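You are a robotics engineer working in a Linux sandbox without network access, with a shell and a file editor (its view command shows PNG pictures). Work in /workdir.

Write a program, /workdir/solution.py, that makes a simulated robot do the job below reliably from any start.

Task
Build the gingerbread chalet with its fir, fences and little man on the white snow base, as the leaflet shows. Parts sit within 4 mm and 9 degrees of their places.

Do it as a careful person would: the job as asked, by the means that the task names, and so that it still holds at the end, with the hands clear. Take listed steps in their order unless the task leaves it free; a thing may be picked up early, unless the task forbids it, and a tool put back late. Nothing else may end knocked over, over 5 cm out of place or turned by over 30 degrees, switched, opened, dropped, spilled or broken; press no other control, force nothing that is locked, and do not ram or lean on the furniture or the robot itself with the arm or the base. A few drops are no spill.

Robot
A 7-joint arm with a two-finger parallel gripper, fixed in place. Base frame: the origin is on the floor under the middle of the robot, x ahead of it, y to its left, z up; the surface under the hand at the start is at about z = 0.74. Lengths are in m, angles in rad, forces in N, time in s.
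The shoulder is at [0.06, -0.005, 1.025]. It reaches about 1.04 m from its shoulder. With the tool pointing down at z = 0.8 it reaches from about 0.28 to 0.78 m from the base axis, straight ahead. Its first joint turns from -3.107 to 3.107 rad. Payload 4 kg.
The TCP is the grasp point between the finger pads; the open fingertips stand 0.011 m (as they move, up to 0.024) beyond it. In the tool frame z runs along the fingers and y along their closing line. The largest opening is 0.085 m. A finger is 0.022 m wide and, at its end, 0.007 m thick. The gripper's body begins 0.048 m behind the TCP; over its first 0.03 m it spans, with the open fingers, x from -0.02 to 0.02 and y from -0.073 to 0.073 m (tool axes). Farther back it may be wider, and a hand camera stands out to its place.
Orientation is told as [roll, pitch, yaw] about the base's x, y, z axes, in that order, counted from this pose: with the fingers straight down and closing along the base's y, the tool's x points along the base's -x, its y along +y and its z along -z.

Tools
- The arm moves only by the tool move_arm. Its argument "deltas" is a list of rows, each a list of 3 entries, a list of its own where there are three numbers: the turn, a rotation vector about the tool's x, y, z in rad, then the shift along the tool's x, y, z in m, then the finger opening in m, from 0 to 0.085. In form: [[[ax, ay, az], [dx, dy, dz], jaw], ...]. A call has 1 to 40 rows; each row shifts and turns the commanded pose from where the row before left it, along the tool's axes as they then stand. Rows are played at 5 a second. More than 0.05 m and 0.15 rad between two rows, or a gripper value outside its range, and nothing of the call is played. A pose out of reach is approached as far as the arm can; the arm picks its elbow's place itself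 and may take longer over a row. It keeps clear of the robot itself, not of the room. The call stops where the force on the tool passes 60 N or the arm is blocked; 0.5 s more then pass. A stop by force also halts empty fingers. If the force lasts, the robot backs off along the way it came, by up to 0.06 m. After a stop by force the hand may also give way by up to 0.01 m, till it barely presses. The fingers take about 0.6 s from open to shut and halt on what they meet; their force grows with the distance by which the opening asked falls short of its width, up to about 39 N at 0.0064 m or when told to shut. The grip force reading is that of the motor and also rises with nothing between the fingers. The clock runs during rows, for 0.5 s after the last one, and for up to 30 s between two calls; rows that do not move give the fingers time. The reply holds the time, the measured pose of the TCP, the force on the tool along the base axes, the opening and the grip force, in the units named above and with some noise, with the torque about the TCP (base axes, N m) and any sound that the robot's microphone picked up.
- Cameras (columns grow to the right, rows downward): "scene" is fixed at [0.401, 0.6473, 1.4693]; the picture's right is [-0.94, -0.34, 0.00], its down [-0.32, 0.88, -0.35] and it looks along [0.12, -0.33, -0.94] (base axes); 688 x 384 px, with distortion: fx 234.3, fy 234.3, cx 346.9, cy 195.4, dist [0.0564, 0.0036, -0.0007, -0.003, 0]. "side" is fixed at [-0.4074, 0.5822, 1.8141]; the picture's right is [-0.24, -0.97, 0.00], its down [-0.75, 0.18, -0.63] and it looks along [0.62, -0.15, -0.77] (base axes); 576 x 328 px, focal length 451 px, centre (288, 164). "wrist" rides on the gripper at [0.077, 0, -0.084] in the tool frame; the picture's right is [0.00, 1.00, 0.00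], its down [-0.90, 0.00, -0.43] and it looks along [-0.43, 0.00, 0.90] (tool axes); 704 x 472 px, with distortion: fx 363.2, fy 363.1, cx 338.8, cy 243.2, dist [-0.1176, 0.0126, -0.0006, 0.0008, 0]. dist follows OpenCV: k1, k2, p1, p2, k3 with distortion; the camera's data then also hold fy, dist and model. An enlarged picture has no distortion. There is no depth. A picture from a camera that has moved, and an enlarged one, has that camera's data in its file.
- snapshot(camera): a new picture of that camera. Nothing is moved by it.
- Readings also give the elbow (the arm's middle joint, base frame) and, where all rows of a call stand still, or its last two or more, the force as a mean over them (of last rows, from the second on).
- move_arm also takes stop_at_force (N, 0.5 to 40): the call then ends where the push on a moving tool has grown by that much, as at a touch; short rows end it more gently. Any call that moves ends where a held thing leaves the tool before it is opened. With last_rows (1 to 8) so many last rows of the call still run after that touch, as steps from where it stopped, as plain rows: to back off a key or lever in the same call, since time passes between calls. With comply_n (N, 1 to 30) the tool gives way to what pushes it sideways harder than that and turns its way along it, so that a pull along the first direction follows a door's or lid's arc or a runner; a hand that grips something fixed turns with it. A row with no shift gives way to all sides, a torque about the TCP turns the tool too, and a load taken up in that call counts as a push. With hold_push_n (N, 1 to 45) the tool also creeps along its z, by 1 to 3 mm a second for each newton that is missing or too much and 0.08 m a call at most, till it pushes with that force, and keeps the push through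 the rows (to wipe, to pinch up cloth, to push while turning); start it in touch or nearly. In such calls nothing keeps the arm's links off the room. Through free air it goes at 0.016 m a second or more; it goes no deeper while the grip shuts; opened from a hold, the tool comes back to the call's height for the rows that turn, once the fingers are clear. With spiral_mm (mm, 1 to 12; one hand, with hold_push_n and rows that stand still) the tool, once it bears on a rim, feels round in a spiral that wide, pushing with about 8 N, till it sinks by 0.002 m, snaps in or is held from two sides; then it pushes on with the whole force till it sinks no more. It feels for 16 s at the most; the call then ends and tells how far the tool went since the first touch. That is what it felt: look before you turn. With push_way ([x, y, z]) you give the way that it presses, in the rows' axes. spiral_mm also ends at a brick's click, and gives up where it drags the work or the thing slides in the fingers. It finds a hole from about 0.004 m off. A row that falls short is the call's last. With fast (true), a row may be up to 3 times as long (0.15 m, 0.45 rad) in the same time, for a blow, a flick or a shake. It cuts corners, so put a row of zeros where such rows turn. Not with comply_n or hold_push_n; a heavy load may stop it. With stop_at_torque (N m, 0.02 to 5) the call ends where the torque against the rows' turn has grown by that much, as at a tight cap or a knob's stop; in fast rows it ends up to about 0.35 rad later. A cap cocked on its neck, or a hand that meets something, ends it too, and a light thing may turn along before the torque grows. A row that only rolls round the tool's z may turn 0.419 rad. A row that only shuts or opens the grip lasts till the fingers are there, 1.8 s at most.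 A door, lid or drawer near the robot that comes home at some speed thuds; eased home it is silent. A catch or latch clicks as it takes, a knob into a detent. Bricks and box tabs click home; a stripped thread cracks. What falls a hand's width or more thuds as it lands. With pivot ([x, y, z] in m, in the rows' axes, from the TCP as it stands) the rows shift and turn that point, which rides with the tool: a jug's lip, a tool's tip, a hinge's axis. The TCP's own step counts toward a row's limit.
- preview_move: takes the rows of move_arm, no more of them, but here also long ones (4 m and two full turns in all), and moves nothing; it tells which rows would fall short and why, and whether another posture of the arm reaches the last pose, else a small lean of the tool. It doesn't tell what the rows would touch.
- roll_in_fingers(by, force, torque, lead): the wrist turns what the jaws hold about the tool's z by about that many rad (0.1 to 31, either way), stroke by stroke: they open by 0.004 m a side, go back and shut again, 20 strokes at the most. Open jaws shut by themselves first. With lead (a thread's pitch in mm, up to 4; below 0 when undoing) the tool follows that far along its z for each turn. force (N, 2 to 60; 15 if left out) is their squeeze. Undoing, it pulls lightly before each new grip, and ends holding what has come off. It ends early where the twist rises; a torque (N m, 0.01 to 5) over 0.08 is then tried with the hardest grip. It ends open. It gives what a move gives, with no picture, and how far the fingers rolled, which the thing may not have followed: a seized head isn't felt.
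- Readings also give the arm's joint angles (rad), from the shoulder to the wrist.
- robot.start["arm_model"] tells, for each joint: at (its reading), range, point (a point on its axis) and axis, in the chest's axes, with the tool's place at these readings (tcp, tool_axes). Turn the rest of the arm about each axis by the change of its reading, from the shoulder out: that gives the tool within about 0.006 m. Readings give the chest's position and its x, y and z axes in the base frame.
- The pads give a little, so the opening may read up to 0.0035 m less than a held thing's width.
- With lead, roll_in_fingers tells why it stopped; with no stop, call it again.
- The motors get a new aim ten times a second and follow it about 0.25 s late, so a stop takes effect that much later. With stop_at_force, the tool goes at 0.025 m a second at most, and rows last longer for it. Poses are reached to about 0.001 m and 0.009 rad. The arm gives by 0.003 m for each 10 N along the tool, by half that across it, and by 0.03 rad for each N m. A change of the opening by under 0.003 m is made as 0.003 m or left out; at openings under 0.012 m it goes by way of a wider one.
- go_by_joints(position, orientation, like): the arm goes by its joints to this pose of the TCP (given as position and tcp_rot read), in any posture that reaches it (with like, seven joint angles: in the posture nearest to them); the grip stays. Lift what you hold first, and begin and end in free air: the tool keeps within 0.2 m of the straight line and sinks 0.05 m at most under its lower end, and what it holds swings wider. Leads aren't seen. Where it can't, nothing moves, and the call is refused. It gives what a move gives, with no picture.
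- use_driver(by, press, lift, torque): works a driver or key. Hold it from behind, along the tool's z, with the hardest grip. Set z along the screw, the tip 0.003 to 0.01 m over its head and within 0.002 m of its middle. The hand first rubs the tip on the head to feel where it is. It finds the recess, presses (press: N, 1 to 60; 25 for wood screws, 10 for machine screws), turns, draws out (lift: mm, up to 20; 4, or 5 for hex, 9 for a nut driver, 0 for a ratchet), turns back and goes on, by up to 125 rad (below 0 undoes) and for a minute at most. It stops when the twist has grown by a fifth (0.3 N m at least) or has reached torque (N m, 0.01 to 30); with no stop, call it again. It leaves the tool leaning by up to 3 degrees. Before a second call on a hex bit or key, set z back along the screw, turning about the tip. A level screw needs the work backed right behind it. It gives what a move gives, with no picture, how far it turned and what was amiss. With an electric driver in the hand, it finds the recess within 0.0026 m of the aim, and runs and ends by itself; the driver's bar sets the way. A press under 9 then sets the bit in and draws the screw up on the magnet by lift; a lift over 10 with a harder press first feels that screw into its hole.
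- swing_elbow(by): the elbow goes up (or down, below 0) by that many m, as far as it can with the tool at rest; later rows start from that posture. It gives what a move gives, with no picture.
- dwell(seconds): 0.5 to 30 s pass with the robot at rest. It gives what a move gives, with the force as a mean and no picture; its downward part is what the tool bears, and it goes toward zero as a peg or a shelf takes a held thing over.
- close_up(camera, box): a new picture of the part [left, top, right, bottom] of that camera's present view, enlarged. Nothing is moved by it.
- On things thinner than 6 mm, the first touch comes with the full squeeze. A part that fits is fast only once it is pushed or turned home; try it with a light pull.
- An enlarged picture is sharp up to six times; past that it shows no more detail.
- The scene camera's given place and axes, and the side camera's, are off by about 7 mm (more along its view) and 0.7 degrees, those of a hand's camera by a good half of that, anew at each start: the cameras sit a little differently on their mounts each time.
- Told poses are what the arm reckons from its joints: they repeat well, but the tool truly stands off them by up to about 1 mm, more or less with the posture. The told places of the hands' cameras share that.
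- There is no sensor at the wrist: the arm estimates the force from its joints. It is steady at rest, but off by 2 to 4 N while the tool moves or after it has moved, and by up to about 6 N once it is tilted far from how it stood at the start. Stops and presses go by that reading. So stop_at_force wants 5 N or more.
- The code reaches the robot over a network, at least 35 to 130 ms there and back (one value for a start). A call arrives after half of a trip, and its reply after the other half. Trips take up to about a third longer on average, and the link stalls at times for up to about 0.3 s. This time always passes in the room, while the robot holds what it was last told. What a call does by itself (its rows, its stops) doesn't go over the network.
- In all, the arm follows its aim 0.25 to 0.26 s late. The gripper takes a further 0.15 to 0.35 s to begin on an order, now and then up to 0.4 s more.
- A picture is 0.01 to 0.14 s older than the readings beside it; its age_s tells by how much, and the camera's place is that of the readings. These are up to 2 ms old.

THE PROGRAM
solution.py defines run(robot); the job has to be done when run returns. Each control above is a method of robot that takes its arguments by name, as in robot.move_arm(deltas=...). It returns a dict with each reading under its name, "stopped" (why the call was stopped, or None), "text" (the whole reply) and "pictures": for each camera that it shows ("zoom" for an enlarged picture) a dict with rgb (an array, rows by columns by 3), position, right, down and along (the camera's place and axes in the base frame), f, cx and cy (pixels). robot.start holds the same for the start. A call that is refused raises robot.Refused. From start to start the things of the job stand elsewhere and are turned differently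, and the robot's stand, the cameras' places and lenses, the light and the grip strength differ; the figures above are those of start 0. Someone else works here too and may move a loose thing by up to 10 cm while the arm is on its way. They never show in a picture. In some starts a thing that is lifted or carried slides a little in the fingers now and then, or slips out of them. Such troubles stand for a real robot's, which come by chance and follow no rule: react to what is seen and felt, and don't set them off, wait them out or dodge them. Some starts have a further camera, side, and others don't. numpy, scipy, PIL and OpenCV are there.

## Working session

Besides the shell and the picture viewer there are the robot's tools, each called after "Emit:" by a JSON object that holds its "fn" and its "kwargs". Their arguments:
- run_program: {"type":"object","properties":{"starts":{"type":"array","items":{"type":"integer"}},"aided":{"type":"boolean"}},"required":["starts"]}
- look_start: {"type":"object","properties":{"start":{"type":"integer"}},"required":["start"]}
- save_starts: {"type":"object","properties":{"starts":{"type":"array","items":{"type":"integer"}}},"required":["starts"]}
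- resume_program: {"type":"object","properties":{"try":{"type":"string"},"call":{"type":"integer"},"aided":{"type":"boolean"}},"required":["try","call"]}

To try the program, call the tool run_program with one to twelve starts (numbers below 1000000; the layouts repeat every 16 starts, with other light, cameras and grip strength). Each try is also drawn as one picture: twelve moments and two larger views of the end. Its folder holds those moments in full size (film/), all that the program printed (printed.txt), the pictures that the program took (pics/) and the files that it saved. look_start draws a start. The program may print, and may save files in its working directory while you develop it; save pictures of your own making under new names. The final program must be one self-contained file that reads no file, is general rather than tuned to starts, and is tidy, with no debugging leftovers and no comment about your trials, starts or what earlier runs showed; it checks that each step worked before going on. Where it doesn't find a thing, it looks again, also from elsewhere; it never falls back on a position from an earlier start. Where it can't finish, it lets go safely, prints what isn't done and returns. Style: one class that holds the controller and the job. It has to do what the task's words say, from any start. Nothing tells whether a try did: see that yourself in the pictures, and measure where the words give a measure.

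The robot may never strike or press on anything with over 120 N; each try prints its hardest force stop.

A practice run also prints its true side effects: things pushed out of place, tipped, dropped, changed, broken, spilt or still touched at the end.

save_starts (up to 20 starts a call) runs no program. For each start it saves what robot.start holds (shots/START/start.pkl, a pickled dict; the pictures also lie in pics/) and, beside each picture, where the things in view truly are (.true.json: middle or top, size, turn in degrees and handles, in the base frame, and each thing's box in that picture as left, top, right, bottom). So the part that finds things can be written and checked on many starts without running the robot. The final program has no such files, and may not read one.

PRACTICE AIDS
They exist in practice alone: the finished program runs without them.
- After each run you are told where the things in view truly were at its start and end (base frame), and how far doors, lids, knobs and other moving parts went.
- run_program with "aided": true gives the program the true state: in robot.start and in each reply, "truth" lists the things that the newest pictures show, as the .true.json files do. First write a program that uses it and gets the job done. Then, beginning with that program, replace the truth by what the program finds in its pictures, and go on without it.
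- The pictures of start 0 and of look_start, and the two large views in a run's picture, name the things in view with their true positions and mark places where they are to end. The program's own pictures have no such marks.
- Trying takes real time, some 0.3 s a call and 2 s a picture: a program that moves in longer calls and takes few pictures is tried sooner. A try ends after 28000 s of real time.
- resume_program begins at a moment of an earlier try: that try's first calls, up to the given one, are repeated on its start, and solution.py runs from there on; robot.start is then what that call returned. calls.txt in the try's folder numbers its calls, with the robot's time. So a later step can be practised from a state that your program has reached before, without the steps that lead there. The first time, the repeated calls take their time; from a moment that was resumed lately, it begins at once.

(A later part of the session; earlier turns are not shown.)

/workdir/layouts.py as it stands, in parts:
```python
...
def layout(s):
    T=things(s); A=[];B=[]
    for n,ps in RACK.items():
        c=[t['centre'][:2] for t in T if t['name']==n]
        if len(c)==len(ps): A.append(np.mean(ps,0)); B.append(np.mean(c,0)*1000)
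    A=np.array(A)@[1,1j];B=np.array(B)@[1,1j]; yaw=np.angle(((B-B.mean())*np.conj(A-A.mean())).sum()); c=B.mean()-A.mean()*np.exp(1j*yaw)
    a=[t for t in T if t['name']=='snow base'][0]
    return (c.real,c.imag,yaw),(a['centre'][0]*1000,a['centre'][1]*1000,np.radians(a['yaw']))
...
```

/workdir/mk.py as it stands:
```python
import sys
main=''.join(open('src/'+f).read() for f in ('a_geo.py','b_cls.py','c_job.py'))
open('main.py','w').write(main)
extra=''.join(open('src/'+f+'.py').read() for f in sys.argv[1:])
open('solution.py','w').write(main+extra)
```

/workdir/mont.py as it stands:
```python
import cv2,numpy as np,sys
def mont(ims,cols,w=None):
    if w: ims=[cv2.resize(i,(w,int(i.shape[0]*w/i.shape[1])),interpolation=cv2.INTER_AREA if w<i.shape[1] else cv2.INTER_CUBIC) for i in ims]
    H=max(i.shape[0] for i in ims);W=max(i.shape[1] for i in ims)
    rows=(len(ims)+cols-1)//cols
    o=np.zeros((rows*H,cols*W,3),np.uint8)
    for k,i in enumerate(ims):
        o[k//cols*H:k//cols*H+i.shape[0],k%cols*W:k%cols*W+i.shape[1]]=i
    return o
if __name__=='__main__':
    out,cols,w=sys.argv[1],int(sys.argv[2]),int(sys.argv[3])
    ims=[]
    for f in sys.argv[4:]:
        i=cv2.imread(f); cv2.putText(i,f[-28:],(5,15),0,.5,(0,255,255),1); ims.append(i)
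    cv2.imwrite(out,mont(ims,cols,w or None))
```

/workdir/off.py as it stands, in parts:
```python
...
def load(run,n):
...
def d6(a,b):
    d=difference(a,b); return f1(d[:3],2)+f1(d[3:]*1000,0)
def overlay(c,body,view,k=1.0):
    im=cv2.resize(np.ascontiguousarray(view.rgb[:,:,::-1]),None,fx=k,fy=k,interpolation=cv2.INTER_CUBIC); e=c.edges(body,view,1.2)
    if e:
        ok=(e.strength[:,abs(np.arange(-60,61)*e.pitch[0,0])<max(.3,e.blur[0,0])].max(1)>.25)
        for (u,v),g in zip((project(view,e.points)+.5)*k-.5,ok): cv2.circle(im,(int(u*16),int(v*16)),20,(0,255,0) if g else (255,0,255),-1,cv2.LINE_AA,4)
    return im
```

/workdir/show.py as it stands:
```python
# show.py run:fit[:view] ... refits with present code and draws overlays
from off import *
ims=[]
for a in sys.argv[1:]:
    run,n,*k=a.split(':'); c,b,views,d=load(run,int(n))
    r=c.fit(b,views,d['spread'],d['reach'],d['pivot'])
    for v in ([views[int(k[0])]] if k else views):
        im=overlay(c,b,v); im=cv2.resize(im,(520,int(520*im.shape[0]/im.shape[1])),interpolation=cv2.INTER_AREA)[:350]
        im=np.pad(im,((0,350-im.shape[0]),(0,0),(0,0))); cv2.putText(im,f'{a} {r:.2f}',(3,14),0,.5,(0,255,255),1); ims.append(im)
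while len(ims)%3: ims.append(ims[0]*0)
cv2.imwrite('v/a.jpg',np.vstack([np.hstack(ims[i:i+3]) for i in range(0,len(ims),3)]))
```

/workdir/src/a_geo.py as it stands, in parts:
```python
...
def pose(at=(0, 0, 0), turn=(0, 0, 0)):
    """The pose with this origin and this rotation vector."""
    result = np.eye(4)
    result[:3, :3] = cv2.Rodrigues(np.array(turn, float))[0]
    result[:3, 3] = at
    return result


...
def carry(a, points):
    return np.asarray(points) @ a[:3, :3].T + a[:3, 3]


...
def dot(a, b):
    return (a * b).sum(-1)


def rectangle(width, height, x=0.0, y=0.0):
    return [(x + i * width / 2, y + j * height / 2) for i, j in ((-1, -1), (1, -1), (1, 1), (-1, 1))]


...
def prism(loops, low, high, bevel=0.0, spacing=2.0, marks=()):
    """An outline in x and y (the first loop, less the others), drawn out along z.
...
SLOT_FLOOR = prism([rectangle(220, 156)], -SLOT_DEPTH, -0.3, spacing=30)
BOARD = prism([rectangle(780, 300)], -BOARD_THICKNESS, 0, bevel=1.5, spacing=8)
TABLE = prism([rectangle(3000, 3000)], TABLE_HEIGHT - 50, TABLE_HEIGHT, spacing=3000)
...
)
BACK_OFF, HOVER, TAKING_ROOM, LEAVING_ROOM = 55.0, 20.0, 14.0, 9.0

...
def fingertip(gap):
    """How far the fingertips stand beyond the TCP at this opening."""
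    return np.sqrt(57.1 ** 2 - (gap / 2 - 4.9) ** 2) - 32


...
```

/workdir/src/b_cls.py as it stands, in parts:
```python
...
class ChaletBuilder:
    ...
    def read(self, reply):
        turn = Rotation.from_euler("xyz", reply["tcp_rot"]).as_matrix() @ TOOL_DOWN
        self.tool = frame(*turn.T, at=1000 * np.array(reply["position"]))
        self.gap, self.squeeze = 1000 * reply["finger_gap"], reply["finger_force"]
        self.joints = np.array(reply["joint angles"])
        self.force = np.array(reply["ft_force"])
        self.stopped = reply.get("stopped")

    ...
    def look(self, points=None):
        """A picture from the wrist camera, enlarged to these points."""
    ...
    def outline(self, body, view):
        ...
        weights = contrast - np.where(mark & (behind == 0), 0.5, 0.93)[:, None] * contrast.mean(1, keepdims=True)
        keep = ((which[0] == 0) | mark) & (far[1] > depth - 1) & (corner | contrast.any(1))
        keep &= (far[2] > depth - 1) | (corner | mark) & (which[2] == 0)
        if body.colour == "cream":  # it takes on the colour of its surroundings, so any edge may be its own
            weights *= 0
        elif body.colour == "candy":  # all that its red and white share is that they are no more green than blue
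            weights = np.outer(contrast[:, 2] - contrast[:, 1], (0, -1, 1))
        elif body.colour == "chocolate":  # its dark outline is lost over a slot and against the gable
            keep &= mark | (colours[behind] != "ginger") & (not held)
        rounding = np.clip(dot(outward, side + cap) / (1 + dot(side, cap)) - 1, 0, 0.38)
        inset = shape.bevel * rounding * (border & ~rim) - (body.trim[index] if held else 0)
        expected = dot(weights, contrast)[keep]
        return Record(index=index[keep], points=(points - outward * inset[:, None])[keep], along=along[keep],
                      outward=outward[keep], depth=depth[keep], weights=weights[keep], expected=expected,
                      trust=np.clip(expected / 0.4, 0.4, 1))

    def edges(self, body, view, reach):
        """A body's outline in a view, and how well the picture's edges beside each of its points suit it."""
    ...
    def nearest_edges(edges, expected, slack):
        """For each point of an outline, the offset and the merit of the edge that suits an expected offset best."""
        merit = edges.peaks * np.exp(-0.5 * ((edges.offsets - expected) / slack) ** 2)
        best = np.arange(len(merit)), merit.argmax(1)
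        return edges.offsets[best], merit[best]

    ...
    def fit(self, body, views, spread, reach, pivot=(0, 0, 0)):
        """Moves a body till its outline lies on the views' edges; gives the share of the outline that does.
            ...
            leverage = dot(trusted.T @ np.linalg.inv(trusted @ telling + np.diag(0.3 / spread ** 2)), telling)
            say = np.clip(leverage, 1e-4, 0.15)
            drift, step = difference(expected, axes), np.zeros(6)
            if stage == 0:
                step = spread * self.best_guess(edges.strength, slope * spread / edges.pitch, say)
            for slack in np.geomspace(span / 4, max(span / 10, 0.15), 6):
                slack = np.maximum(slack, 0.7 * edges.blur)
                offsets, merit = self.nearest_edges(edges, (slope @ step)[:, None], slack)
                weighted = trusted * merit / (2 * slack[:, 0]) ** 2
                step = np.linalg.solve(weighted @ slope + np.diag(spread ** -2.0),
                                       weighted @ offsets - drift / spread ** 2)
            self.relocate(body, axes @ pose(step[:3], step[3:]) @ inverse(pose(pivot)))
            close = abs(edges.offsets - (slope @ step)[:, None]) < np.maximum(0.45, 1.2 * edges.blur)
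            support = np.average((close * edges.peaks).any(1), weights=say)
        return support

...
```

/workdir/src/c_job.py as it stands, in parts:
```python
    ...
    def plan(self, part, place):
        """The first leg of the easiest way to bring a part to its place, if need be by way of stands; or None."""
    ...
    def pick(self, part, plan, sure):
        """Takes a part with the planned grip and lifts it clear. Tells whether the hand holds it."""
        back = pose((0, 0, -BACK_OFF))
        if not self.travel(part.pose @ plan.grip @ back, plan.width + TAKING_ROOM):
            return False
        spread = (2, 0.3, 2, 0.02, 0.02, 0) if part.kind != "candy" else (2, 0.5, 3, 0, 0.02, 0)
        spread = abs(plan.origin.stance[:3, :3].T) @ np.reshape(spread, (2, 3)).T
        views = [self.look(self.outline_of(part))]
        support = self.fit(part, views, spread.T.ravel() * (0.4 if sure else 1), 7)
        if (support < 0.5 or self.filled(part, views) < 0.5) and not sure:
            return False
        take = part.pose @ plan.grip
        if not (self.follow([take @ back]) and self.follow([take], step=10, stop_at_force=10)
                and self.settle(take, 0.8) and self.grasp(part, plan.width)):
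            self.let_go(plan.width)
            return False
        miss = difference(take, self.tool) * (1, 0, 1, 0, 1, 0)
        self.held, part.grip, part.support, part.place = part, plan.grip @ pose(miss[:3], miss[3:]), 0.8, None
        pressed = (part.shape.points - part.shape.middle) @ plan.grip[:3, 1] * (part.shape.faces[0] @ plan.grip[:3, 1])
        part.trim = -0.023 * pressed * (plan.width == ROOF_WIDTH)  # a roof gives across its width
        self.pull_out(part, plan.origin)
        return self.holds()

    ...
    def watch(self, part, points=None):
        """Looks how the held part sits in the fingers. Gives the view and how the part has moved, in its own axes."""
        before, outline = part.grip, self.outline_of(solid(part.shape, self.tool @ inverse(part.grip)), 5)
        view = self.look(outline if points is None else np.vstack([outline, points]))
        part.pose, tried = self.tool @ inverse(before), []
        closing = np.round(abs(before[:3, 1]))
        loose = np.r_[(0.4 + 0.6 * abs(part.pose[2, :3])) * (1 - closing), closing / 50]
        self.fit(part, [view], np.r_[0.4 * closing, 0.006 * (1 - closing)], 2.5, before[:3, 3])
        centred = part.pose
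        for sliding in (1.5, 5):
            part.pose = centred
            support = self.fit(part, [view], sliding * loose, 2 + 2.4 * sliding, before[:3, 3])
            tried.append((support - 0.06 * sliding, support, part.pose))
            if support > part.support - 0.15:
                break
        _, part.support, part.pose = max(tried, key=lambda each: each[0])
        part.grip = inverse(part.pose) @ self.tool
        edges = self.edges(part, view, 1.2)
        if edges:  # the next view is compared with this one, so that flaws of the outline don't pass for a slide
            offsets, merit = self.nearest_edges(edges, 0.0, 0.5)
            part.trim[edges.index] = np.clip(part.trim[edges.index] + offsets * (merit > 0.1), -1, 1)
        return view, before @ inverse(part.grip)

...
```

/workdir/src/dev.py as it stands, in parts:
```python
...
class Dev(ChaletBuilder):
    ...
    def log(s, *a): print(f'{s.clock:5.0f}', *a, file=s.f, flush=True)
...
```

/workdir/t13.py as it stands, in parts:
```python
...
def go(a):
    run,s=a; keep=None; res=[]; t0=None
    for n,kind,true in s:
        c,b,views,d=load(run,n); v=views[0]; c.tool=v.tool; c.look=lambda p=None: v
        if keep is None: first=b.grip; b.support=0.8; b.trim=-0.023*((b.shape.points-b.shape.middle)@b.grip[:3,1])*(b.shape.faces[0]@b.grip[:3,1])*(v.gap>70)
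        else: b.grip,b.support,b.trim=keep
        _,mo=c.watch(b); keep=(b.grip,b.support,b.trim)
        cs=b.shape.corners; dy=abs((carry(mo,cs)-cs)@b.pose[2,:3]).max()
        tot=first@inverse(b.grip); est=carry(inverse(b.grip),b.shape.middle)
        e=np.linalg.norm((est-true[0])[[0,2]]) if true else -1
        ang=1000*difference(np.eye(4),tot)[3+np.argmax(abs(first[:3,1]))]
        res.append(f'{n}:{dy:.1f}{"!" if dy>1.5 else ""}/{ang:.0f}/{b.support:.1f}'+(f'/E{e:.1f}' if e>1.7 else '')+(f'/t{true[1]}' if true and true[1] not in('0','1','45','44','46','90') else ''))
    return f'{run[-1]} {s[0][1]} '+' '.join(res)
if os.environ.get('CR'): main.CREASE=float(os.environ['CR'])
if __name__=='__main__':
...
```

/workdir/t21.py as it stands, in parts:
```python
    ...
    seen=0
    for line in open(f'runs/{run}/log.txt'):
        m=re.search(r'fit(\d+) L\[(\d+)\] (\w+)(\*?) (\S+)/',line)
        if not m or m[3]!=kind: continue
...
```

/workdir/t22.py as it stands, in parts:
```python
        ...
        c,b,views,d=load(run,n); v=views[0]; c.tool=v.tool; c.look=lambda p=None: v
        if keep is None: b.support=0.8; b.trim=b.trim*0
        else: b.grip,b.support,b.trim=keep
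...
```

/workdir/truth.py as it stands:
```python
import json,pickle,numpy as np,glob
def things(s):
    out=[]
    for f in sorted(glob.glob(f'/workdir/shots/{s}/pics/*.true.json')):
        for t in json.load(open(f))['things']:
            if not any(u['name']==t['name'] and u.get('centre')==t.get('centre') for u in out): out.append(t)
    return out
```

```bash
cd /workdir; export OMP_NUM_THREADS=1; cat > t23.py <<'E'
from off import *
import re
from layouts import layout
ims=[]
for run in sys.argv[1:]:
    s=int(run.split('start')[1]); bt,at=layout(s%16)
    n=int([re.search(r'fit(\d+)',l)[1] for l in open(f'runs/{run}/log.txt') if '] board ' in l][0])
    c,b,views,d=load(run,n); T=pose((bt[0],bt[1],752),(0,0,bt[2])); p0=b.pose
    r=c.fit(b,views,d['spread'],d['reach']); 
    o=[]
    for v in views:
        e=c.edges(b,v,4); off,m=c.nearest_edges(e,0.,2.); out=e.outward@b.pose[:3,:3]
        for ax,sg in((0,1),(0,-1),(1,1),(1,-1)):
            k=(out[:,ax]*sg>.5)
            if k.sum()>3: o.append(f'{"+-"[sg<0]}{"xy"[ax]} n{k.sum()} {(m[k]>.1).mean():.1f} {np.median(off[k&(m>.1)]) if (k&(m>.1)).any() else 9:.1f}')
        o.append('|')
    print(run[-2:],f'{r:.2f}',d6(T,b.pose),'base',d6(pose((at[0],at[1],778),(0,0,at[2])),c.base.pose)[:18],' '.join(o))
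    ims+=[cv2.resize(overlay(c,b,v),(520,350)) for v in views]
cv2.imwrite('v/a.jpg',np.vstack([np.hstack(ims[-4:-2]),np.hstack(ims[-2:])]))
E
python3 t23.py $(ls runs | grep -E '^02[89]' | grep -vE "12|14"| tr '\n' ' ') 029_start12 029_start14
```

```text
t4 0.95 [-2.14 0.58 0.49][-0 0 1] base [0.88 0.86 0.68][0 +x n38 1.0 0.1 +y n59 0.9 -0.2 -y n50 1.0 -1.1 | -x n29 1.0 0.1 +y n53 1.0 -1.2 -y n40 1.0 -0.1 |
t5 0.98 [-1.31 -0.06 0.55][-0 0 -0] base [0.24 0.03 0.81][0 +x n38 1.0 -0.3 +y n61 1.0 -0.1 -y n36 1.0 -1.0 | -x n32 1.0 -0.6 +y n59 1.0 -0.8 -y n32 1.0 -0.4 |
t6 0.94 [-0.99 0.26 0.49][-0 -0 0] base [0.11 -0.07 0.84][ +x n38 1.0 -0.4 +y n62 1.0 -0.4 -y n40 1.0 -0.7 | -x n30 1.0 -1.8 +y n62 1.0 -0.7 -y n47 1.0 -0.7 |
t7 0.90 [-1.47 -1.66 0.22][-0 0 -2] base [0.15 -0.55 0.52][ +x n38 1.0 -0.1 +y n67 1.0 -0.8 -y n42 1.0 -0.8 | -x n21 1.0 -2.2 +y n65 1.0 -0.1 -y n40 1.0 -0.6 |
t8 0.97 [-0.49 0.72 0.20][-0 -0 0] base [0.31 0.72 0.42][0 +x n38 1.0 -0.3 +y n62 1.0 -1.1 -y n36 1.0 -0.2 | -x n29 1.0 -0.7 +y n63 1.0 0.0 -y n37 1.0 -0.7 |
t9 0.88 [-0.91 -0.42 0.27][-0 0 -0] base [0.48 0.15 0.57][0 +x n38 1.0 -0.3 +y n61 1.0 -0.8 -y n47 1.0 -0.5 | -x n28 1.0 -2.2 +y n68 1.0 -0.2 -y n34 1.0 -0.8 |
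10 0.99 [-1.05 0.27 -1.10][0 -0 1] base [0.95 0.38 -0.87][ +x n38 1.0 -0.3 +y n45 1.0 -0.2 -y n31 1.0 -0.5 | -x n32 1.0 -0.5 +y n47 1.0 -0.6 -y n29 1.0 -0.5 |
11 0.86 [-1.65 -0.77 0.60][-0 -0 -0] base [0.26 -0.57 0.85][ +x n38 1.0 -0.2 +y n62 1.0 -1.2 -y n33 1.0 -0.7 | -x n27 1.0 -2.2 +y n62 1.0 -0.1 -y n35 1.0 -1.1 |
13 0.97 [-1.35 -0.16 0.16][-0 -0 1] base [-0.14 -0.56 0.48] +x n38 1.0 -0.3 +y n63 1.0 -0.3 -y n39 1.0 -0.7 | -x n25 1.0 -1.8 +y n64 1.0 -0.4 -y n33 1.0 -0.9 |
15 0.98 [-1.05 -0.24 0.09][-0 0 -2] base [0.17 0.39 0.36][0 +x n38 1.0 -0.3 +y n63 1.0 -0.1 -y n34 1.0 -0.8 | -x n31 1.0 -0.9 +y n64 1.0 -0.8 -y n25 1.0 -0.7 |
12 0.84 [-3.14 -1.23 -0.29][-0 -0 -1] base [-0.45 0.39 -0.07] +x n38 1.0 0.0 +y n61 1.0 -0.5 -y n46 0.9 -0.9 | -x n25 0.9 -3.9 +y n54 1.0 -0.1 -y n37 1.0 -0.9 |
14 0.86 [-2.25 -0.90 0.45][-0 -0 -0] base [-0.44 -0.82 0.74] +x n38 1.0 -0.0 +y n64 1.0 -0.3 -y n39 1.0 -1.2 | -x n24 1.0 -3.4 +y n64 1.0 -0.6 -y n33 1.0 -0.9 |
```

View /workdir/v/a.jpg

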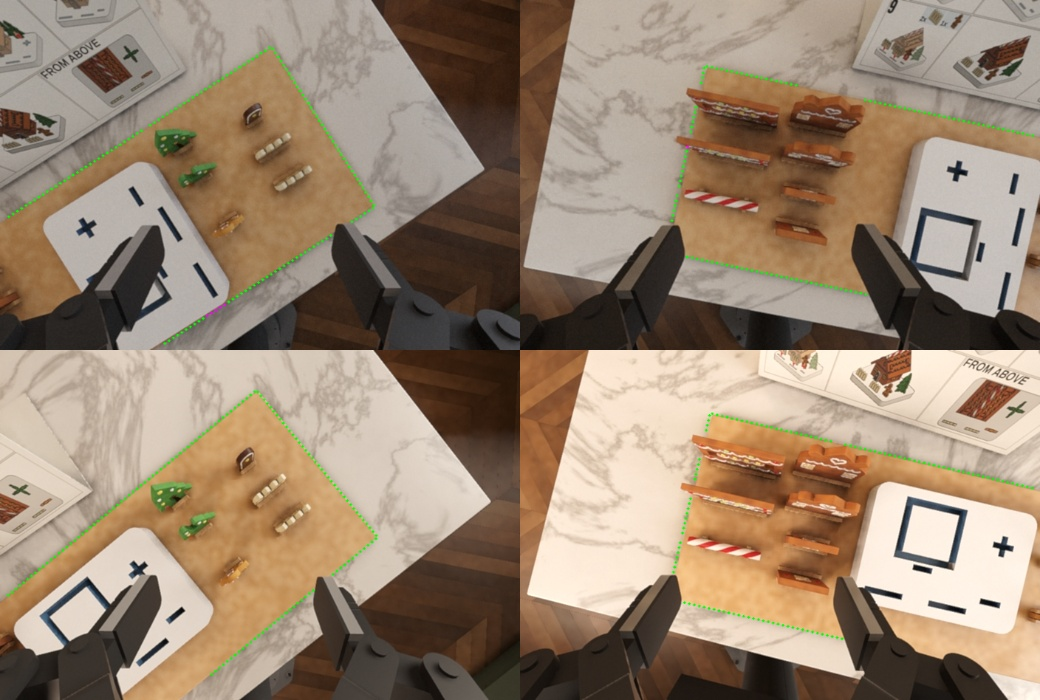

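```bash
cd /workdir; export OMP_NUM_THREADS=1; R=$(ls runs | grep -E '^02[89]' | grep -v 028_start6| tr '\n' ' '); python3 t13.py $R > old13.txt; python3 - <<'E'
p='src/a_geo.py'; s=open(p).read()
s=s.replace("BOARD = prism([rectangle(780, 300)]","BOARD = prism([rectangle(778, 299)]")
open(p,'w').write(s)
p='src/b_cls.py'; s=open(p).read()
s=s.replace("weighted = trusted * merit / (2 * slack[:, 0]) ** 2","weighted = trusted * merit / np.maximum(0.3, 1.4 * edges.blur[:, 0]) ** 2")
s=s.replace("expected = dot(weights, contrast)[keep]","expected = (dot(weights, contrast) * np.where(mark, 0.65, 1))[keep]")
s=s.replace("keep &= mark | (colours[behind] != \"ginger\") & (not held)","keep &= mark | (colours[behind] != \"ginger\") & (not held or (keep & mark).sum() < 20)")
open(p,'w').write(s)
p='src/c_job.py'; s=open(p).read()
s=s.replace("""        closing = np.round(abs(before[:3, 1]))
""","""        closing, pads = np.round(abs(before[:3, 1])), carry(before, (0, 0, fingertip(self.gap) - 6))
""")
s=s.replace("2.5, before[:3, 3])","2.5, pads)").replace("2 + 2.4 * sliding, before[:3, 3])","2 + 2.4 * sliding, pads)")
open(p,'w').write(s)
E
python3 mk.py dev; python3 t13.py $R > new13.txt; python3 - <<'E'
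import re,numpy as np
for f in ('old13.txt','new13.txt'):
    t=open(f).read(); print(f,'E',len(re.findall('/E',t)),'sum',sum(map(float,re.findall(r'/E([\d.]+)',t))),'!',t.count('!'),'support',np.mean([float(x) for x in re.findall(r'/-?\d+/([\d.]+)',t)]))
for a,b in zip(open('old13.txt'),open('new13.txt')):
    if '!' in a+b or '/E' in a+b: print('o',a.strip()[:200]); print('n',b.strip()[:200])
E
```

```text
old13.txt E 31 sum 66.7 ! 30 support 0.8500000000000002
new13.txt E 30 sum 64.2 ! 41 support 0.8670391061452515
o 4 gable 12:1.8!/20/0.6/E2.3 16:0.1/22/0.6 19:0.6/28/0.6/E2.2 21:0.4/33/0.5/E1.9
n 4 gable 12:1.8!/21/0.6/E2.4 16:0.1/22/0.6/E1.8 19:0.5/29/0.7/E2.2 21:0.2/29/0.6/E1.9
o 4 gable 25:1.4/11/0.7/E2.0 28:0.3/10/0.9/E2.3 31:0.2/12/0.8/E2.1 33:0.6/24/0.6
n 4 gable 25:1.5/12/0.7/E2.0 28:0.3/11/0.9/E2.3 31:0.2/12/0.7/E2.1 33:0.5/22/0.6
o 4 roof 109:1.5/11/0.9 112:0.1/10/0.8 115:0.0/12/1.0 117:0.0/11/0.9
n 4 roof 109:1.5!/12/0.9 112:2.5!/-19/0.8 115:1.8!/3/1.0 117:0.2/7/1.0
o 4 upper_fir 144:0.4/6/0.8 147:0.3/10/0.9 150:0.1/9/0.9 152:0.4/16/1.0/E1.9 154:0.7/22/0.8/E1.8 156:0.2/24/0.6/E1.8
n 4 upper_fir 144:0.5/7/0.8 147:0.3/10/1.0 150:0.1/10/0.9 152:0.4/16/1.0/E1.8 154:0.9/25/1.0/E1.9 156:0.2/24/0.9
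o 4 man 192:1.3/16/0.7 195:0.1/18/0.8 198:0.2/15/0.8 200:0.0/16/0.9
n 4 man 192:1.4/16/0.7 195:0.1/19/0.8 198:0.2/16/0.8 200:1.8!/65/0.8/E2.1
o 5 wall 51:1.6!/22/0.7 54:0.0/22/0.8 57:0.1/21/0.8 59:0.1/22/0.8 61:0.6/32/0.9 63:0.3/25/1.0/t2
n 5 wall 51:1.7!/24/0.7 54:0.0/25/0.8 57:0.1/23/0.8 59:0.1/24/0.8 61:1.4/8/1.0 63:0.2/5/1.0/t2
o 5 roof 107:0.9/11/0.7 109:0.0/12/0.7 111:0.8/10/0.8 113:0.7/1/0.9
n 5 roof 107:0.9/11/0.7 109:0.0/12/0.7 111:1.5!/27/0.7 113:1.2/-0/0.8
o 5 fence 169:0.8/21/1.0 172:0.2/31/1.0 175:0.2/-7/0.9/E1.9 178:0.0/-6/1.0
n 5 fence 169:0.8/23/1.0 172:0.2/33/1.0 175:0.3/-7/0.9/E1.9 178:0.0/-6/1.0
o 7 gable 10:1.5/-9/0.5/E1.9 14:0.0/-10/0.5/E2.7 17:3.5!/38/0.8/t2 19:0.1/38/0.8/t2 22:0.3/41/0.9 24:0.1/40/0.7
n 7 gable 10:1.9!/18/0.7 14:1.1/4/0.8 17:1.6!/31/0.8/t2 19:0.1/31/0.9/t2 22:0.2/34/0.9 24:0.0/34/0.7
o 7 wall 46:0.5/6/0.9 49:0.1/5/1.0 52:0.1/5/1.0 54:0.1/6/0.9 56:0.3/0/0.8 59:0.0/1/0.8/E1.8
n 7 wall 46:0.5/6/0.9 49:0.1/5/1.0 52:0.1/6/1.0 54:0.1/6/0.9 56:0.3/1/0.8 59:0.2/5/0.9/E1.7
o 7 wall 69:0.2/-2/1.0 72:0.1/-3/1.0/E1.7 75:0.1/-3/1.0 77:0.2/-3/1.0/E2.0 79:0.3/-10/1.0 81:0.2/-11/0.8/E2.0
n 7 wall 69:0.2/-3/1.0 72:0.1/-3/1.0/E1.7 75:0.1/-3/1.0 77:0.2/-4/1.0/E2.0 79:0.3/-10/1.0 81:0.2/-11/0.8/E2.0
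o 7 door 85:0.4/-2/1.0/E2.4 89:0.0/-2/1.0/E2.2 92:1.1/2/1.0/E2.1 95:0.3/1/1.0
n 7 door 85:0.4/-3/1.0/E2.4 89:0.0/-3/1.0/E2.2 92:1.1/1/1.0/E2.1 95:0.3/-1/1.0
o 7 roof 113:2.2!/4/1.0 116:0.0/4/1.0 118:0.3/-0/1.0 120:0.0/-0/1.0
n 7 roof 113:2.1!/3/1.0 116:0.0/3/1.0 118:0.3/-1/1.0 120:0.0/-1/1.0
o 7 fence 182:0.2/3/0.9 185:0.1/8/0.9 188:0.3/-6/1.0/E2.5 191:0.1/-8/0.8/E2.4
n 7 fence 182:0.2/3/0.9 185:0.1/8/0.9 188:0.3/-6/1.0/E2.5 191:0.1/-11/0.8/E2.5
o 7 fence 195:0.2/5/0.9 198:0.1/12/1.0 201:0.5/-19/0.9/E2.7 204:0.2/-24/0.9/E3.0/t2
n 7 fence 195:0.2/5/0.9 198:0.1/12/1.0 201:0.4/-20/0.9/E2.6 204:0.1/-25/0.9/E3.0/t2
o 8 wall 35:1.6!/22/0.7 38:0.1/21/0.8 41:0.1/22/0.7 43:0.3/21/0.9 45:0.4/14/1.0/t2 47:0.1/15/1.0
n 8 wall 35:1.6!/23/0.7 38:0.1/22/0.8 41:0.1/21/0.8 43:0.3/21/0.9 45:0.4/14/1.0/t2 47:0.1/15/1.0
o 8 upper_fir 141:0.7/8/0.8 144:0.2/10/0.9 147:0.1/11/0.9 149:0.5/19/0.9/E1.9 151:0.1/22/0.9/E1.8 154:0.0/22/1.0 157:1.1/43/1.0/E2.8 160:2.2!/54/1.0/E2.8
n 8 upper_fir 141:0.7/8/0.8 144:0.2/10/0.9 147:0.1/11/0.9 149:0.5/19/1.0/E1.8 151:0.1/23/1.0 154:0.0/23/1.0 157:1.0/45/1.0/E2.5 160:2.2!/55/1.0/E2.5
o 8 man 190:0.4/-7/0.9 193:0.1/-4/1.0/E1.9 196:0.8/-25/1.0 199:0.5/-16/1.0
n 8 man 190:0.4/-7/0.9 193:0.1/-4/1.0/E1.9 196:0.9/-25/1.0 199:0.5/-16/1.0
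o 9 wall 53:1.4/-5/0.9 56:1.2/-2/0.9/E2.0 59:3.0!/-12/1.0 62:0.1/-11/1.0 65:0.1/-10/1.0 67:0.1/-11/1.0 69:0.6/-4/1.0 71:0.1/-3/1.0/E1.8
n 9 wall 53:1.4/-5/0.9 56:1.2/-2/0.9/E2.0 59:3.0!/-11/1.0 62:0.1/-10/1.0 65:0.1/-10/0.9 67:0.1/-11/0.9 69:2.2!/27/0.9/E2.1 71:0.1/28/1.0/E2.4
o 9 upper_fir 158:0.2/-2/0.9 161:0.0/-3/0.9 164:0.0/-2/0.9 166:0.3/-9/0.8 168:0.3/-16/0.9 170:0.2/-22/0.9/E2.1
n 9 upper_fir 158:0.2/-2/0.9 161:0.0/-3/1.0 164:0.1/-2/0.9 166:0.3/-9/0.8 168:0.3/-16/1.0 170:0.2/-22/1.0/E1.9
o 0 roof 118:2.5!/20/0.9 121:0.0/20/0.6 125:0.0/20/0.9 127:0.2/18/0.9
n 0 roof 118:2.6!/21/0.9 121:0.0/21/0.6 125:0.0/21/0.9 127:0.2/18/0.9
o 1 wall 53:0.4/2/0.8 56:1.0/4/0.9 59:1.1/6/0.9 61:2.6!/-3/0.9 64:0.1/-2/0.9 67:0.0/-2/0.9 69:0.2/0/0.8 71:0.4/-4/0.8
n 1 wall 53:0.4/1/0.8 56:1.0/4/0.9 59:1.1/7/0.9 61:2.2!/-0/1.0 64:0.1/1/0.9 67:0.0/1/1.0 69:0.2/3/0.8 71:0.3/-1/0.7
o 1 door 75:0.1/-1/0.9 79:0.0/-2/0.9 82:1.8!/-11/1.0 84:0.7/-1/1.0
n 1 door 75:0.1/-2/0.9 79:0.0/-3/0.9 82:1.8!/-11/1.0 84:0.7/-1/1.0
o 1 roof 108:3.1!/7/0.7 111:0.1/6/0.7 113:0.8/10/0.7 115:0.0/9/0.7
n 1 roof 108:3.0!/6/0.7 111:0.1/5/0.7 113:0.8/9/0.7 115:0.0/9/0.7
o 1 candy 121:0.2/-2/0.8 124:0.0/-3/0.6 128:1.6!/-10/0.6 130:0.3/-12/0.4 134:0.2/-8/0.9 137:1.4/-19/0.8
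n 1 candy 121:0.2/-2/0.8 124:0.0/-3/0.6 128:1.6!/-12/0.6 130:0.1/-13/0.4 134:0.3/-10/1.0 137:1.4/-22/0.8
o 1 upper_fir 154:0.3/6/0.7 157:0.3/10/1.0 160:0.0/10/1.0 162:5.7!/26/0.8 165:0.1/25/0.9 168:0.2/27/0.9 170:0.3/34/0.8 172:0.4/40/0.9
n 1 upper_fir 154:0.3/7/0.8 157:0.3/9/0.9 160:0.1/9/1.0 162:5.6!/29/0.9 165:0.2/28/1.0 168:0.2/30/1.0 170:0.3/38/0.8 172:0.4/44/0.9
o 2 gable 23:1.2/12/0.7 26:1.9!/4/0.7 29:0.4/1/0.8 31:1.2/1/0.8
n 2 gable 23:1.2/13/0.7 26:1.9!/4/0.7 29:0.4/1/0.7 31:1.3/2/0.8
o 2 roof 106:2.2!/2/1.0 109:0.0/2/1.0 111:0.2/2/1.0 113:0.0/2/1.0
n 2 roof 106:2.0!/-5/1.0 109:0.0/-5/1.0 111:0.2/-5/1.0 113:0.0/-4/1.0
o 2 roof 117:1.1/14/1.0 120:1.3/5/0.9 123:0.2/3/0.9 125:0.1/1/0.9
n 2 roof 117:1.2/15/0.9 120:1.7!/1/0.9 123:0.2/2/0.9 125:0.1/-0/0.9
o 2 lower_fir 139:2.5!/33/0.7 143:0.1/31/0.9 146:0.2/28/0.9 148:0.1/28/0.8
n 2 lower_fir 139:3.7!/48/0.7 143:0.1/47/0.9 146:0.2/44/0.8 148:0.1/43/0.8
o 2 upper_fir 152:2.2!/27/0.7 156:0.0/27/0.7 159:0.1/27/0.7 161:0.5/35/0.8 163:0.7/47/0.9 165:0.3/51/0.7
n 2 upper_fir 152:2.3!/25/0.8 156:0.1/25/0.8 159:0.1/25/0.8 161:0.5/34/0.9 163:0.6/46/0.9 165:0.2/52/0.8
o 3 roof 110:0.5/-2/0.8 113:0.1/-4/0.8 116:0.0/-3/1.0 118:0.2/-8/1.0
n 3 roof 110:2.1!/13/0.9 113:0.1/12/0.8 116:0.1/12/0.9 118:0.2/8/1.0
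o 3 upper_fir 146:0.5/9/0.5 150:0.0/8/0.7 153:4.1!/73/0.7 155:1.0/90/0.7 159:3.1!/116/0.6 162:0.1/116/0.6 165:1.0/115/0.5 167:0.5/124/0.1 170:0.3/117/0.1 172:0.3/113/0.1 175:0.2/110/0.1 178:1.1/125/0.1 
n 3 upper_fir 146:0.6/9/0.5 150:0.0/8/0.7 153:3.9!/72/0.7 155:1.1/90/0.8 159:2.9!/113/0.6 162:0.1/113/0.6 165:2.5!/126/0.8 167:0.5/135/0.1 170:3.3!/70/0.1 172:0.6/61/0.1 175:0.6/76/0.1 178:0.2/75/0.1 18
o 4 wall 34:1.0/13/0.5 38:0.1/14/0.5 41:1.0/17/0.7 43:0.2/16/0.8 45:0.3/25/0.8 47:0.0/25/1.0
n 4 wall 34:1.1/13/0.5 38:1.4/-2/0.6 41:1.7!/-7/0.9 43:0.2/-6/0.9 45:0.5/5/0.9 47:0.2/7/1.0
o 4 roof 97:3.5!/20/1.0 100:0.0/20/1.0 102:0.6/26/0.6 105:0.1/28/0.9
n 4 roof 97:3.3!/17/1.0 100:0.0/17/1.0 102:1.2/35/0.6 105:0.1/36/0.6
o 4 roof 109:0.7/1/0.9 112:1.1/-9/0.8 115:3.7!/-14/0.8 118:4.1!/-12/0.8 122:3.6!/-16/0.8 125:3.7!/-9/0.8 129:3.3!/-16/0.9 132:3.8!/-3/1.0 136:1.8!/19/0.7 139:0.1/21/0.6 142:0.2/23/0.6 144:0.4/31/1.0
n 4 roof 109:0.7/1/0.9 112:1.1/-9/0.8 115:3.8!/-15/0.8 118:4.1!/-13/0.8 122:3.6!/-17/0.8 125:1.9!/-22/0.8 129:1.5/-20/0.9 132:1.8!/-17/0.9 136:1.1/-18/0.9 139:1.2/-17/0.9 142:0.3/-14/1.0 144:0.4/-10/0.9
o 4 lower_fir 158:2.0!/25/0.6 162:0.0/24/0.7 165:0.4/31/0.9 167:0.2/32/0.8
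n 4 lower_fir 158:2.1!/25/0.7 162:0.1/23/0.8 165:0.4/30/0.9 167:0.2/31/1.0
o 4 upper_fir 171:1.3/35/0.5 175:0.2/36/0.5 178:1.2/24/0.7 180:1.2/34/0.6 183:0.1/33/0.7 186:0.4/41/0.7 188:0.2/46/0.7 190:0.1/47/0.8
n 4 upper_fir 171:0.6/7/0.7 175:0.1/7/0.7 178:0.4/2/1.0 180:3.5!/28/0.9 183:0.1/27/1.0 186:0.4/36/1.0 188:0.2/41/1.0 190:0.1/42/1.0
o 5 door 68:0.3/0/0.8 72:0.0/3/1.0 75:1.3/11/0.8 77:7.8!/104/1.0
n 5 door 68:0.3/-1/0.8 72:0.1/3/1.0 75:1.5/23/0.9 77:5.8!/57/1.0
o 5 roof 123:0.5/-2/0.9 126:1.8!/13/1.0 129:0.4/15/0.7 132:0.6/26/0.8
n 5 roof 123:0.4/-2/0.9 126:2.0!/16/1.0 129:0.4/18/0.6 132:0.7/31/0.9
```

```bash
cd /workdir; export OMP_NUM_THREADS=1; python3 - <<'E'
p='src/c_job.py'; s=open(p).read()
s=s.replace("""        loose = np.r_[(0.4 + 0.6 * abs(part.pose[2, :3])) * (1 - closing), closing / 50]
""","""        (across, down, turn), part.play = part.play, PLAY
        loose = np.r_[(across + (down - across) * abs(part.pose[2, :3])) * (1 - closing), turn * closing]
""")
s=s.replace("""        for sliding in (1.5, 5):
            part.pose = centred
            support = self.fit(part, [view], sliding * loose, 2 + 2.4 * sliding, pads)
            tried.append((support - 0.06 * sliding, support, part.pose))
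""","""        for scale in (1, 3.3):
            part.pose = centred
            support = self.fit(part, [view], scale * loose, 2 + 3.6 * scale, pads)
            tried.append((support - 0.09 * scale, support, part.pose))
""")
s=s.replace("""        self.held, part.grip, part.support, part.place = part, plan.grip @ pose(miss[:3], miss[3:]), 0.8, None
""","""        self.held, part.grip, part.place = part, plan.grip @ pose(miss[:3], miss[3:]), None
        part.support, part.play = 0.8, FIRST_PLAY
""")
open(p,'w').write(s)
p='src/a_geo.py'; s=open(p).read()
s=s.replace("BACK_OFF, HOVER,","""# How far a held part may be off in the fingers (across, down, turned): once picked, and from look to look.
FIRST_PLAY, PLAY = (1.2, 0.7, 0.015), (0.25, 1.5, 0.025)
BACK_OFF, HOVER,""")
open(p,'w').write(s)
s=open('t13.py').read()
s=s.replace("if keep is None: first=b.grip;","b.play=main.FIRST_PLAY if keep is None else main.PLAY\n        if keep is None: first=b.grip;")
s=s.replace("if os.environ.get('CR'): main.CREASE=float(os.environ['CR'])","if os.environ.get('SET'): exec(os.environ['SET'],vars(main))")
open('t13.py','w').write(s)
s=open('t22.py').read()
s=s.replace("        if keep is None: b.support","        b.play=main.FIRST_PLAY if keep is None else main.PLAY\n        if keep is None: b.support")
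open('t22.py','w').write(s)
E
python3 mk.py dev
cat > sc.py <<'E'
import re,sys,numpy as np
for f in sys.argv[1:]:
    t=open(f).read(); L=[l.split() for l in t.split('\n') if l and not l.startswith('3 upper')]
    second=[float(re.search(r':([\d.]+)',l[3])[1]) for l in L if len(l)>3]
    later=[f'{l[0]}{l[1][:2]}{w.split("/")[0]}' for l in L for w in l[3:] if '!' in w]
    print(f,'E',len(re.findall('/E',t)),f"{sum(map(float,re.findall(r'/E([\d.]+)',t))):.0f}",'second',f'{np.mean(second):.2f}','support',f"{np.mean([float(x) for x in re.findall(r'/-?\d+/([\d.]+)',t)]):.3f}",len(later),' '.join(later), '|',[l for l in t.split('\n') if l.startswith('3 upper')][0][12:130])
E
R=$(ls runs | grep -E '^02[89]' | grep -v 028_start6| tr '\n' ' '); time python3 t13.py $R > n2.txt; python3 sc.py old13.txt new13.txt n2.txt
```

```text
old13.txt E 31 67 second 0.18 support 0.850 17 7ga17:3.5! 8up160:2.2! 9wa59:3.0! 1wa61:2.6! 1do82:1.8! 1ca128:1.6! 1up162:5.7! 2ga26:1.9! 4ro115:3.7! 4ro118:4.1! 4ro122:3.6! 4ro125:3.7! 4ro129:3.3! 4ro132:3.8! 4ro136:1.8! 5do77:7.8! 5ro126:1.8! | 146:0.5/9/0.5 150:0.0/8/0.7 153:4.1!/73/0.7 155:1.0/90/0.7 159:3.1!/116/0.6 162:0.1/116/0.6 165:1.0/115/0.5 167:0.5/12
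new13.txt E 30 64 second 0.21 support 0.867 23 4ro112:2.5! 4ro115:1.8! 4ma200:1.8! 5ro111:1.5! 7ga17:1.6! 8up160:2.2! 9wa59:3.0! 9wa69:2.2! 1wa61:2.2! 1do82:1.8! 1ca128:1.6! 1up162:5.6! 2ga26:1.9! 2ro120:1.7! 4wa41:1.7! 4ro115:3.8! 4ro118:4.1! 4ro122:3.6! 4ro125:1.9! 4ro132:1.8! 4up180:3.5! 5do77:5.8! 5ro126:2.0! | 146:0.6/9/0.5 150:0.0/8/0.7 153:3.9!/72/0.7 155:1.1/90/0.8 159:2.9!/113/0.6 162:0.1/113/0.6 165:2.5!/126/0.8 167:0.5/1
n2.txt E 23 47 second 0.17 support 0.883 18 7ga17:1.7! 8up160:2.3! 9wa59:3.3! 0fe191:1.5! 1wa61:2.5! 1do82:1.8! 1up162:5.9! 2ga26:1.9! 4ro115:3.7! 4ro118:4.5! 4ro122:3.7! 4ro125:3.6! 4ro129:3.2! 4ro132:1.6! 4up180:3.1! 5do75:2.1! 5do77:5.8! 5ro126:1.7! | 146:0.2/6/0.5 150:0.0/6/0.7 153:3.9!/68/0.7 155:1.1/86/0.8 159:3.0!/107/0.6 162:0.1/106/0.6 165:2.7!/117/0.8 167:6.0!/
real	1m12.193s
user	2m19.374s
sys	0m1.785s
```

```bash
cd /workdir; export OMP_NUM_THREADS=1; awk '/PICK c[0-9]+ roof/{f=1} /PICK c[0-9]+ candy/{f=0} f' runs/029_start14/log.txt | grep -vE "fit|settle|filled" | cut -c1-130 | head -60; python3 show.py 029_start14:110 029_start14:113 029_start14:116 029_start14:123 029_start14:133 029_start14:143
```

```text
  398 PICK c281 roof [0 65 0] [0.00 -1.00 0.00] [-1.00 0.00 0.00] cost 0.01 True real 486
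  415  mv c283 False [501.2 156.7 921.7] err [4.0 -27.1 -1.1][15 11 263] F [-1.8 -2.2 1.5] gap 22.4 0.0 {}
  415 PICK -> False
  442 FIND c294 roof True 0.68 [2.63 -0.30 -0.65][-1 -1 1]
  442 PICK c294 roof [0 65 0] [0.00 -1.00 0.00] [-1.00 0.00 0.00] cost 0.01 True real 523
  461  grasp True 8.0/4.2 7.6/4.7 7.6/4.9 7.6/4.5
  462 PICK -> True
  462 PUT c306 roof True
  472  watch [0.46 0.00 0.16][-4 0 7] F [0.0 -1.0 2.9] 7.6/4.2
  473  watch [0.02 0.00 -0.01][0 -1 0] F [-0.6 -1.4 2.6] 7.6/5.0
  473  THREAD c313 11.5
  476  watch [-0.02 0.00 -0.10][1 0 0] F [-0.8 -2.7 2.0] 7.6/4.7
  476  went_in True [0.52 7.70 -1.22][4 2 2]
  476  THREAD -> True
  478  watch [0.25 0.00 -0.21][5 -1 5] F [-0.3 -2.5 3.0] 7.6/4.8
  478  went_in True [0.87 0.21 -0.46][9 7 4]
  478 PUT -> True
  491 FIND c325 roof True 0.24 [-0.16 -0.18 -1.04][2 3 -2]
  491 BRING c325 roof True
  491 PICK c325 roof [-10 62 0] [0.64 -0.77 0.00] [-0.77 -0.64 0.00] cost 4.24 False real 597
  527  grasp True 7.6/3.7 7.6/4.2 7.6/4.7 7.6/4.2
  529 PICK -> True
  529 PUT c344 roof False
  542  watch [3.45 0.48 -0.06][-4 1 20] F [-0.5 -3.4 1.1] 7.6/4.5
  543  watch [0.01 0.00 0.03][-0 -0 -0] F [-1.1 -3.9 2.6] 7.6/4.1
  543  THREAD c351 8.0
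  550  watch [0.58 0.06 0.18][-2 1 6] F [-1.0 -0.9 0.9] 8.0/3.6
  550  went_in True [0.56 3.96 0.30][1 2 8]
  550  THREAD -> True
  552  watch [0.11 0.00 0.11][-2 -4 2] F [-1.1 -0.8 3.5] 8.0/4.3
  552  went_in True [0.41 0.59 0.50][-6 4 3]
  552 PUT -> True
  568 FIND c363 roof True 0.12 [0.52 -0.22 0.08][5 -4 6]
  568 PICK c363 roof [-7 39 12] [0.64 0.00 -0.77] [0.77 -0.00 0.64] cost 1.50 True real 708
  605  grasp True 77.1/1.2 76.8/1.9 77.1/1.0 77.5/1.0 76.8/1.8 77.1/1.2 76.0/3.9 76.0/3.9 76.0/4.0 76.0/4.1
  606 PICK -> True
  606 PUT c388 roof True
  626  watch [-0.24 -0.35 0.07][-4 1 -6] F [-1.1 -1.8 1.0] 76.0/4.5
  628  watch [-0.19 0.40 0.20][3 -10 4] F [-1.4 -5.1 1.2] 76.0/3.6
  628  THREAD c395 11.5
  631  watch [-2.36 0.14 4.95][-1 -5 -1] F [-1.6 -3.9 1.2] 76.0/3.7
  631  went_in False [-1.88 12.34 -1.16][1 -0 10]
  632  watch [2.55 -0.01 -5.76][0 2 0] F [-1.5 -2.0 -0.3] 76.0/3.8
  635  watch [-2.29 -0.01 4.97][-0 -4 -1] F [-1.1 -3.6 1.4] 76.0/4.2
  635  went_in False [-1.30 12.84 -1.07][1 -0 12]
  637  watch [2.22 -0.09 -4.80][0 7 0] F [-0.2 -2.1 -0.9] 76.0/3.8
  642  watch [-2.12 0.04 4.38][-1 -7 -1] F [0.1 -3.2 1.1] 76.0/4.3
  642  went_in False [-2.74 12.26 -1.46][-0 1 12]
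  644  watch [2.21 -0.10 -4.44][0 14 0] F [-1.3 -1.8 0.6] 76.0/4.1
  650  watch [0.04 0.02 1.12][-1 22 -1] F [-0.7 -3.6 3.0] 76.0/3.8
  650  went_in False [0.17 9.41 -1.72][-1 -3 -23]
  652  watch [-0.00 0.04 -0.01][-1 1 -1] F [-0.4 -2.1 2.0] 76.0/3.9
  654  watch [0.01 0.09 -0.01][-1 2 -2] F [-0.2 -2.5 2.2] 76.0/4.1
  654  went_in True [0.18 8.41 -0.49][-3 -5 -1]
  654  THREAD -> True
  656  watch [0.17 0.18 -0.34][-1 8 2] F [0.1 -3.5 4.2] 76.0/3.9
  656  went_in True [0.13 0.14 -0.24][-4 -2 -9]
  656 PUT -> True
  670 FIND c434 roof True 0.46 [-0.02 -0.52 -1.90][4 5 3]
  670 BRING c434 roof True
```

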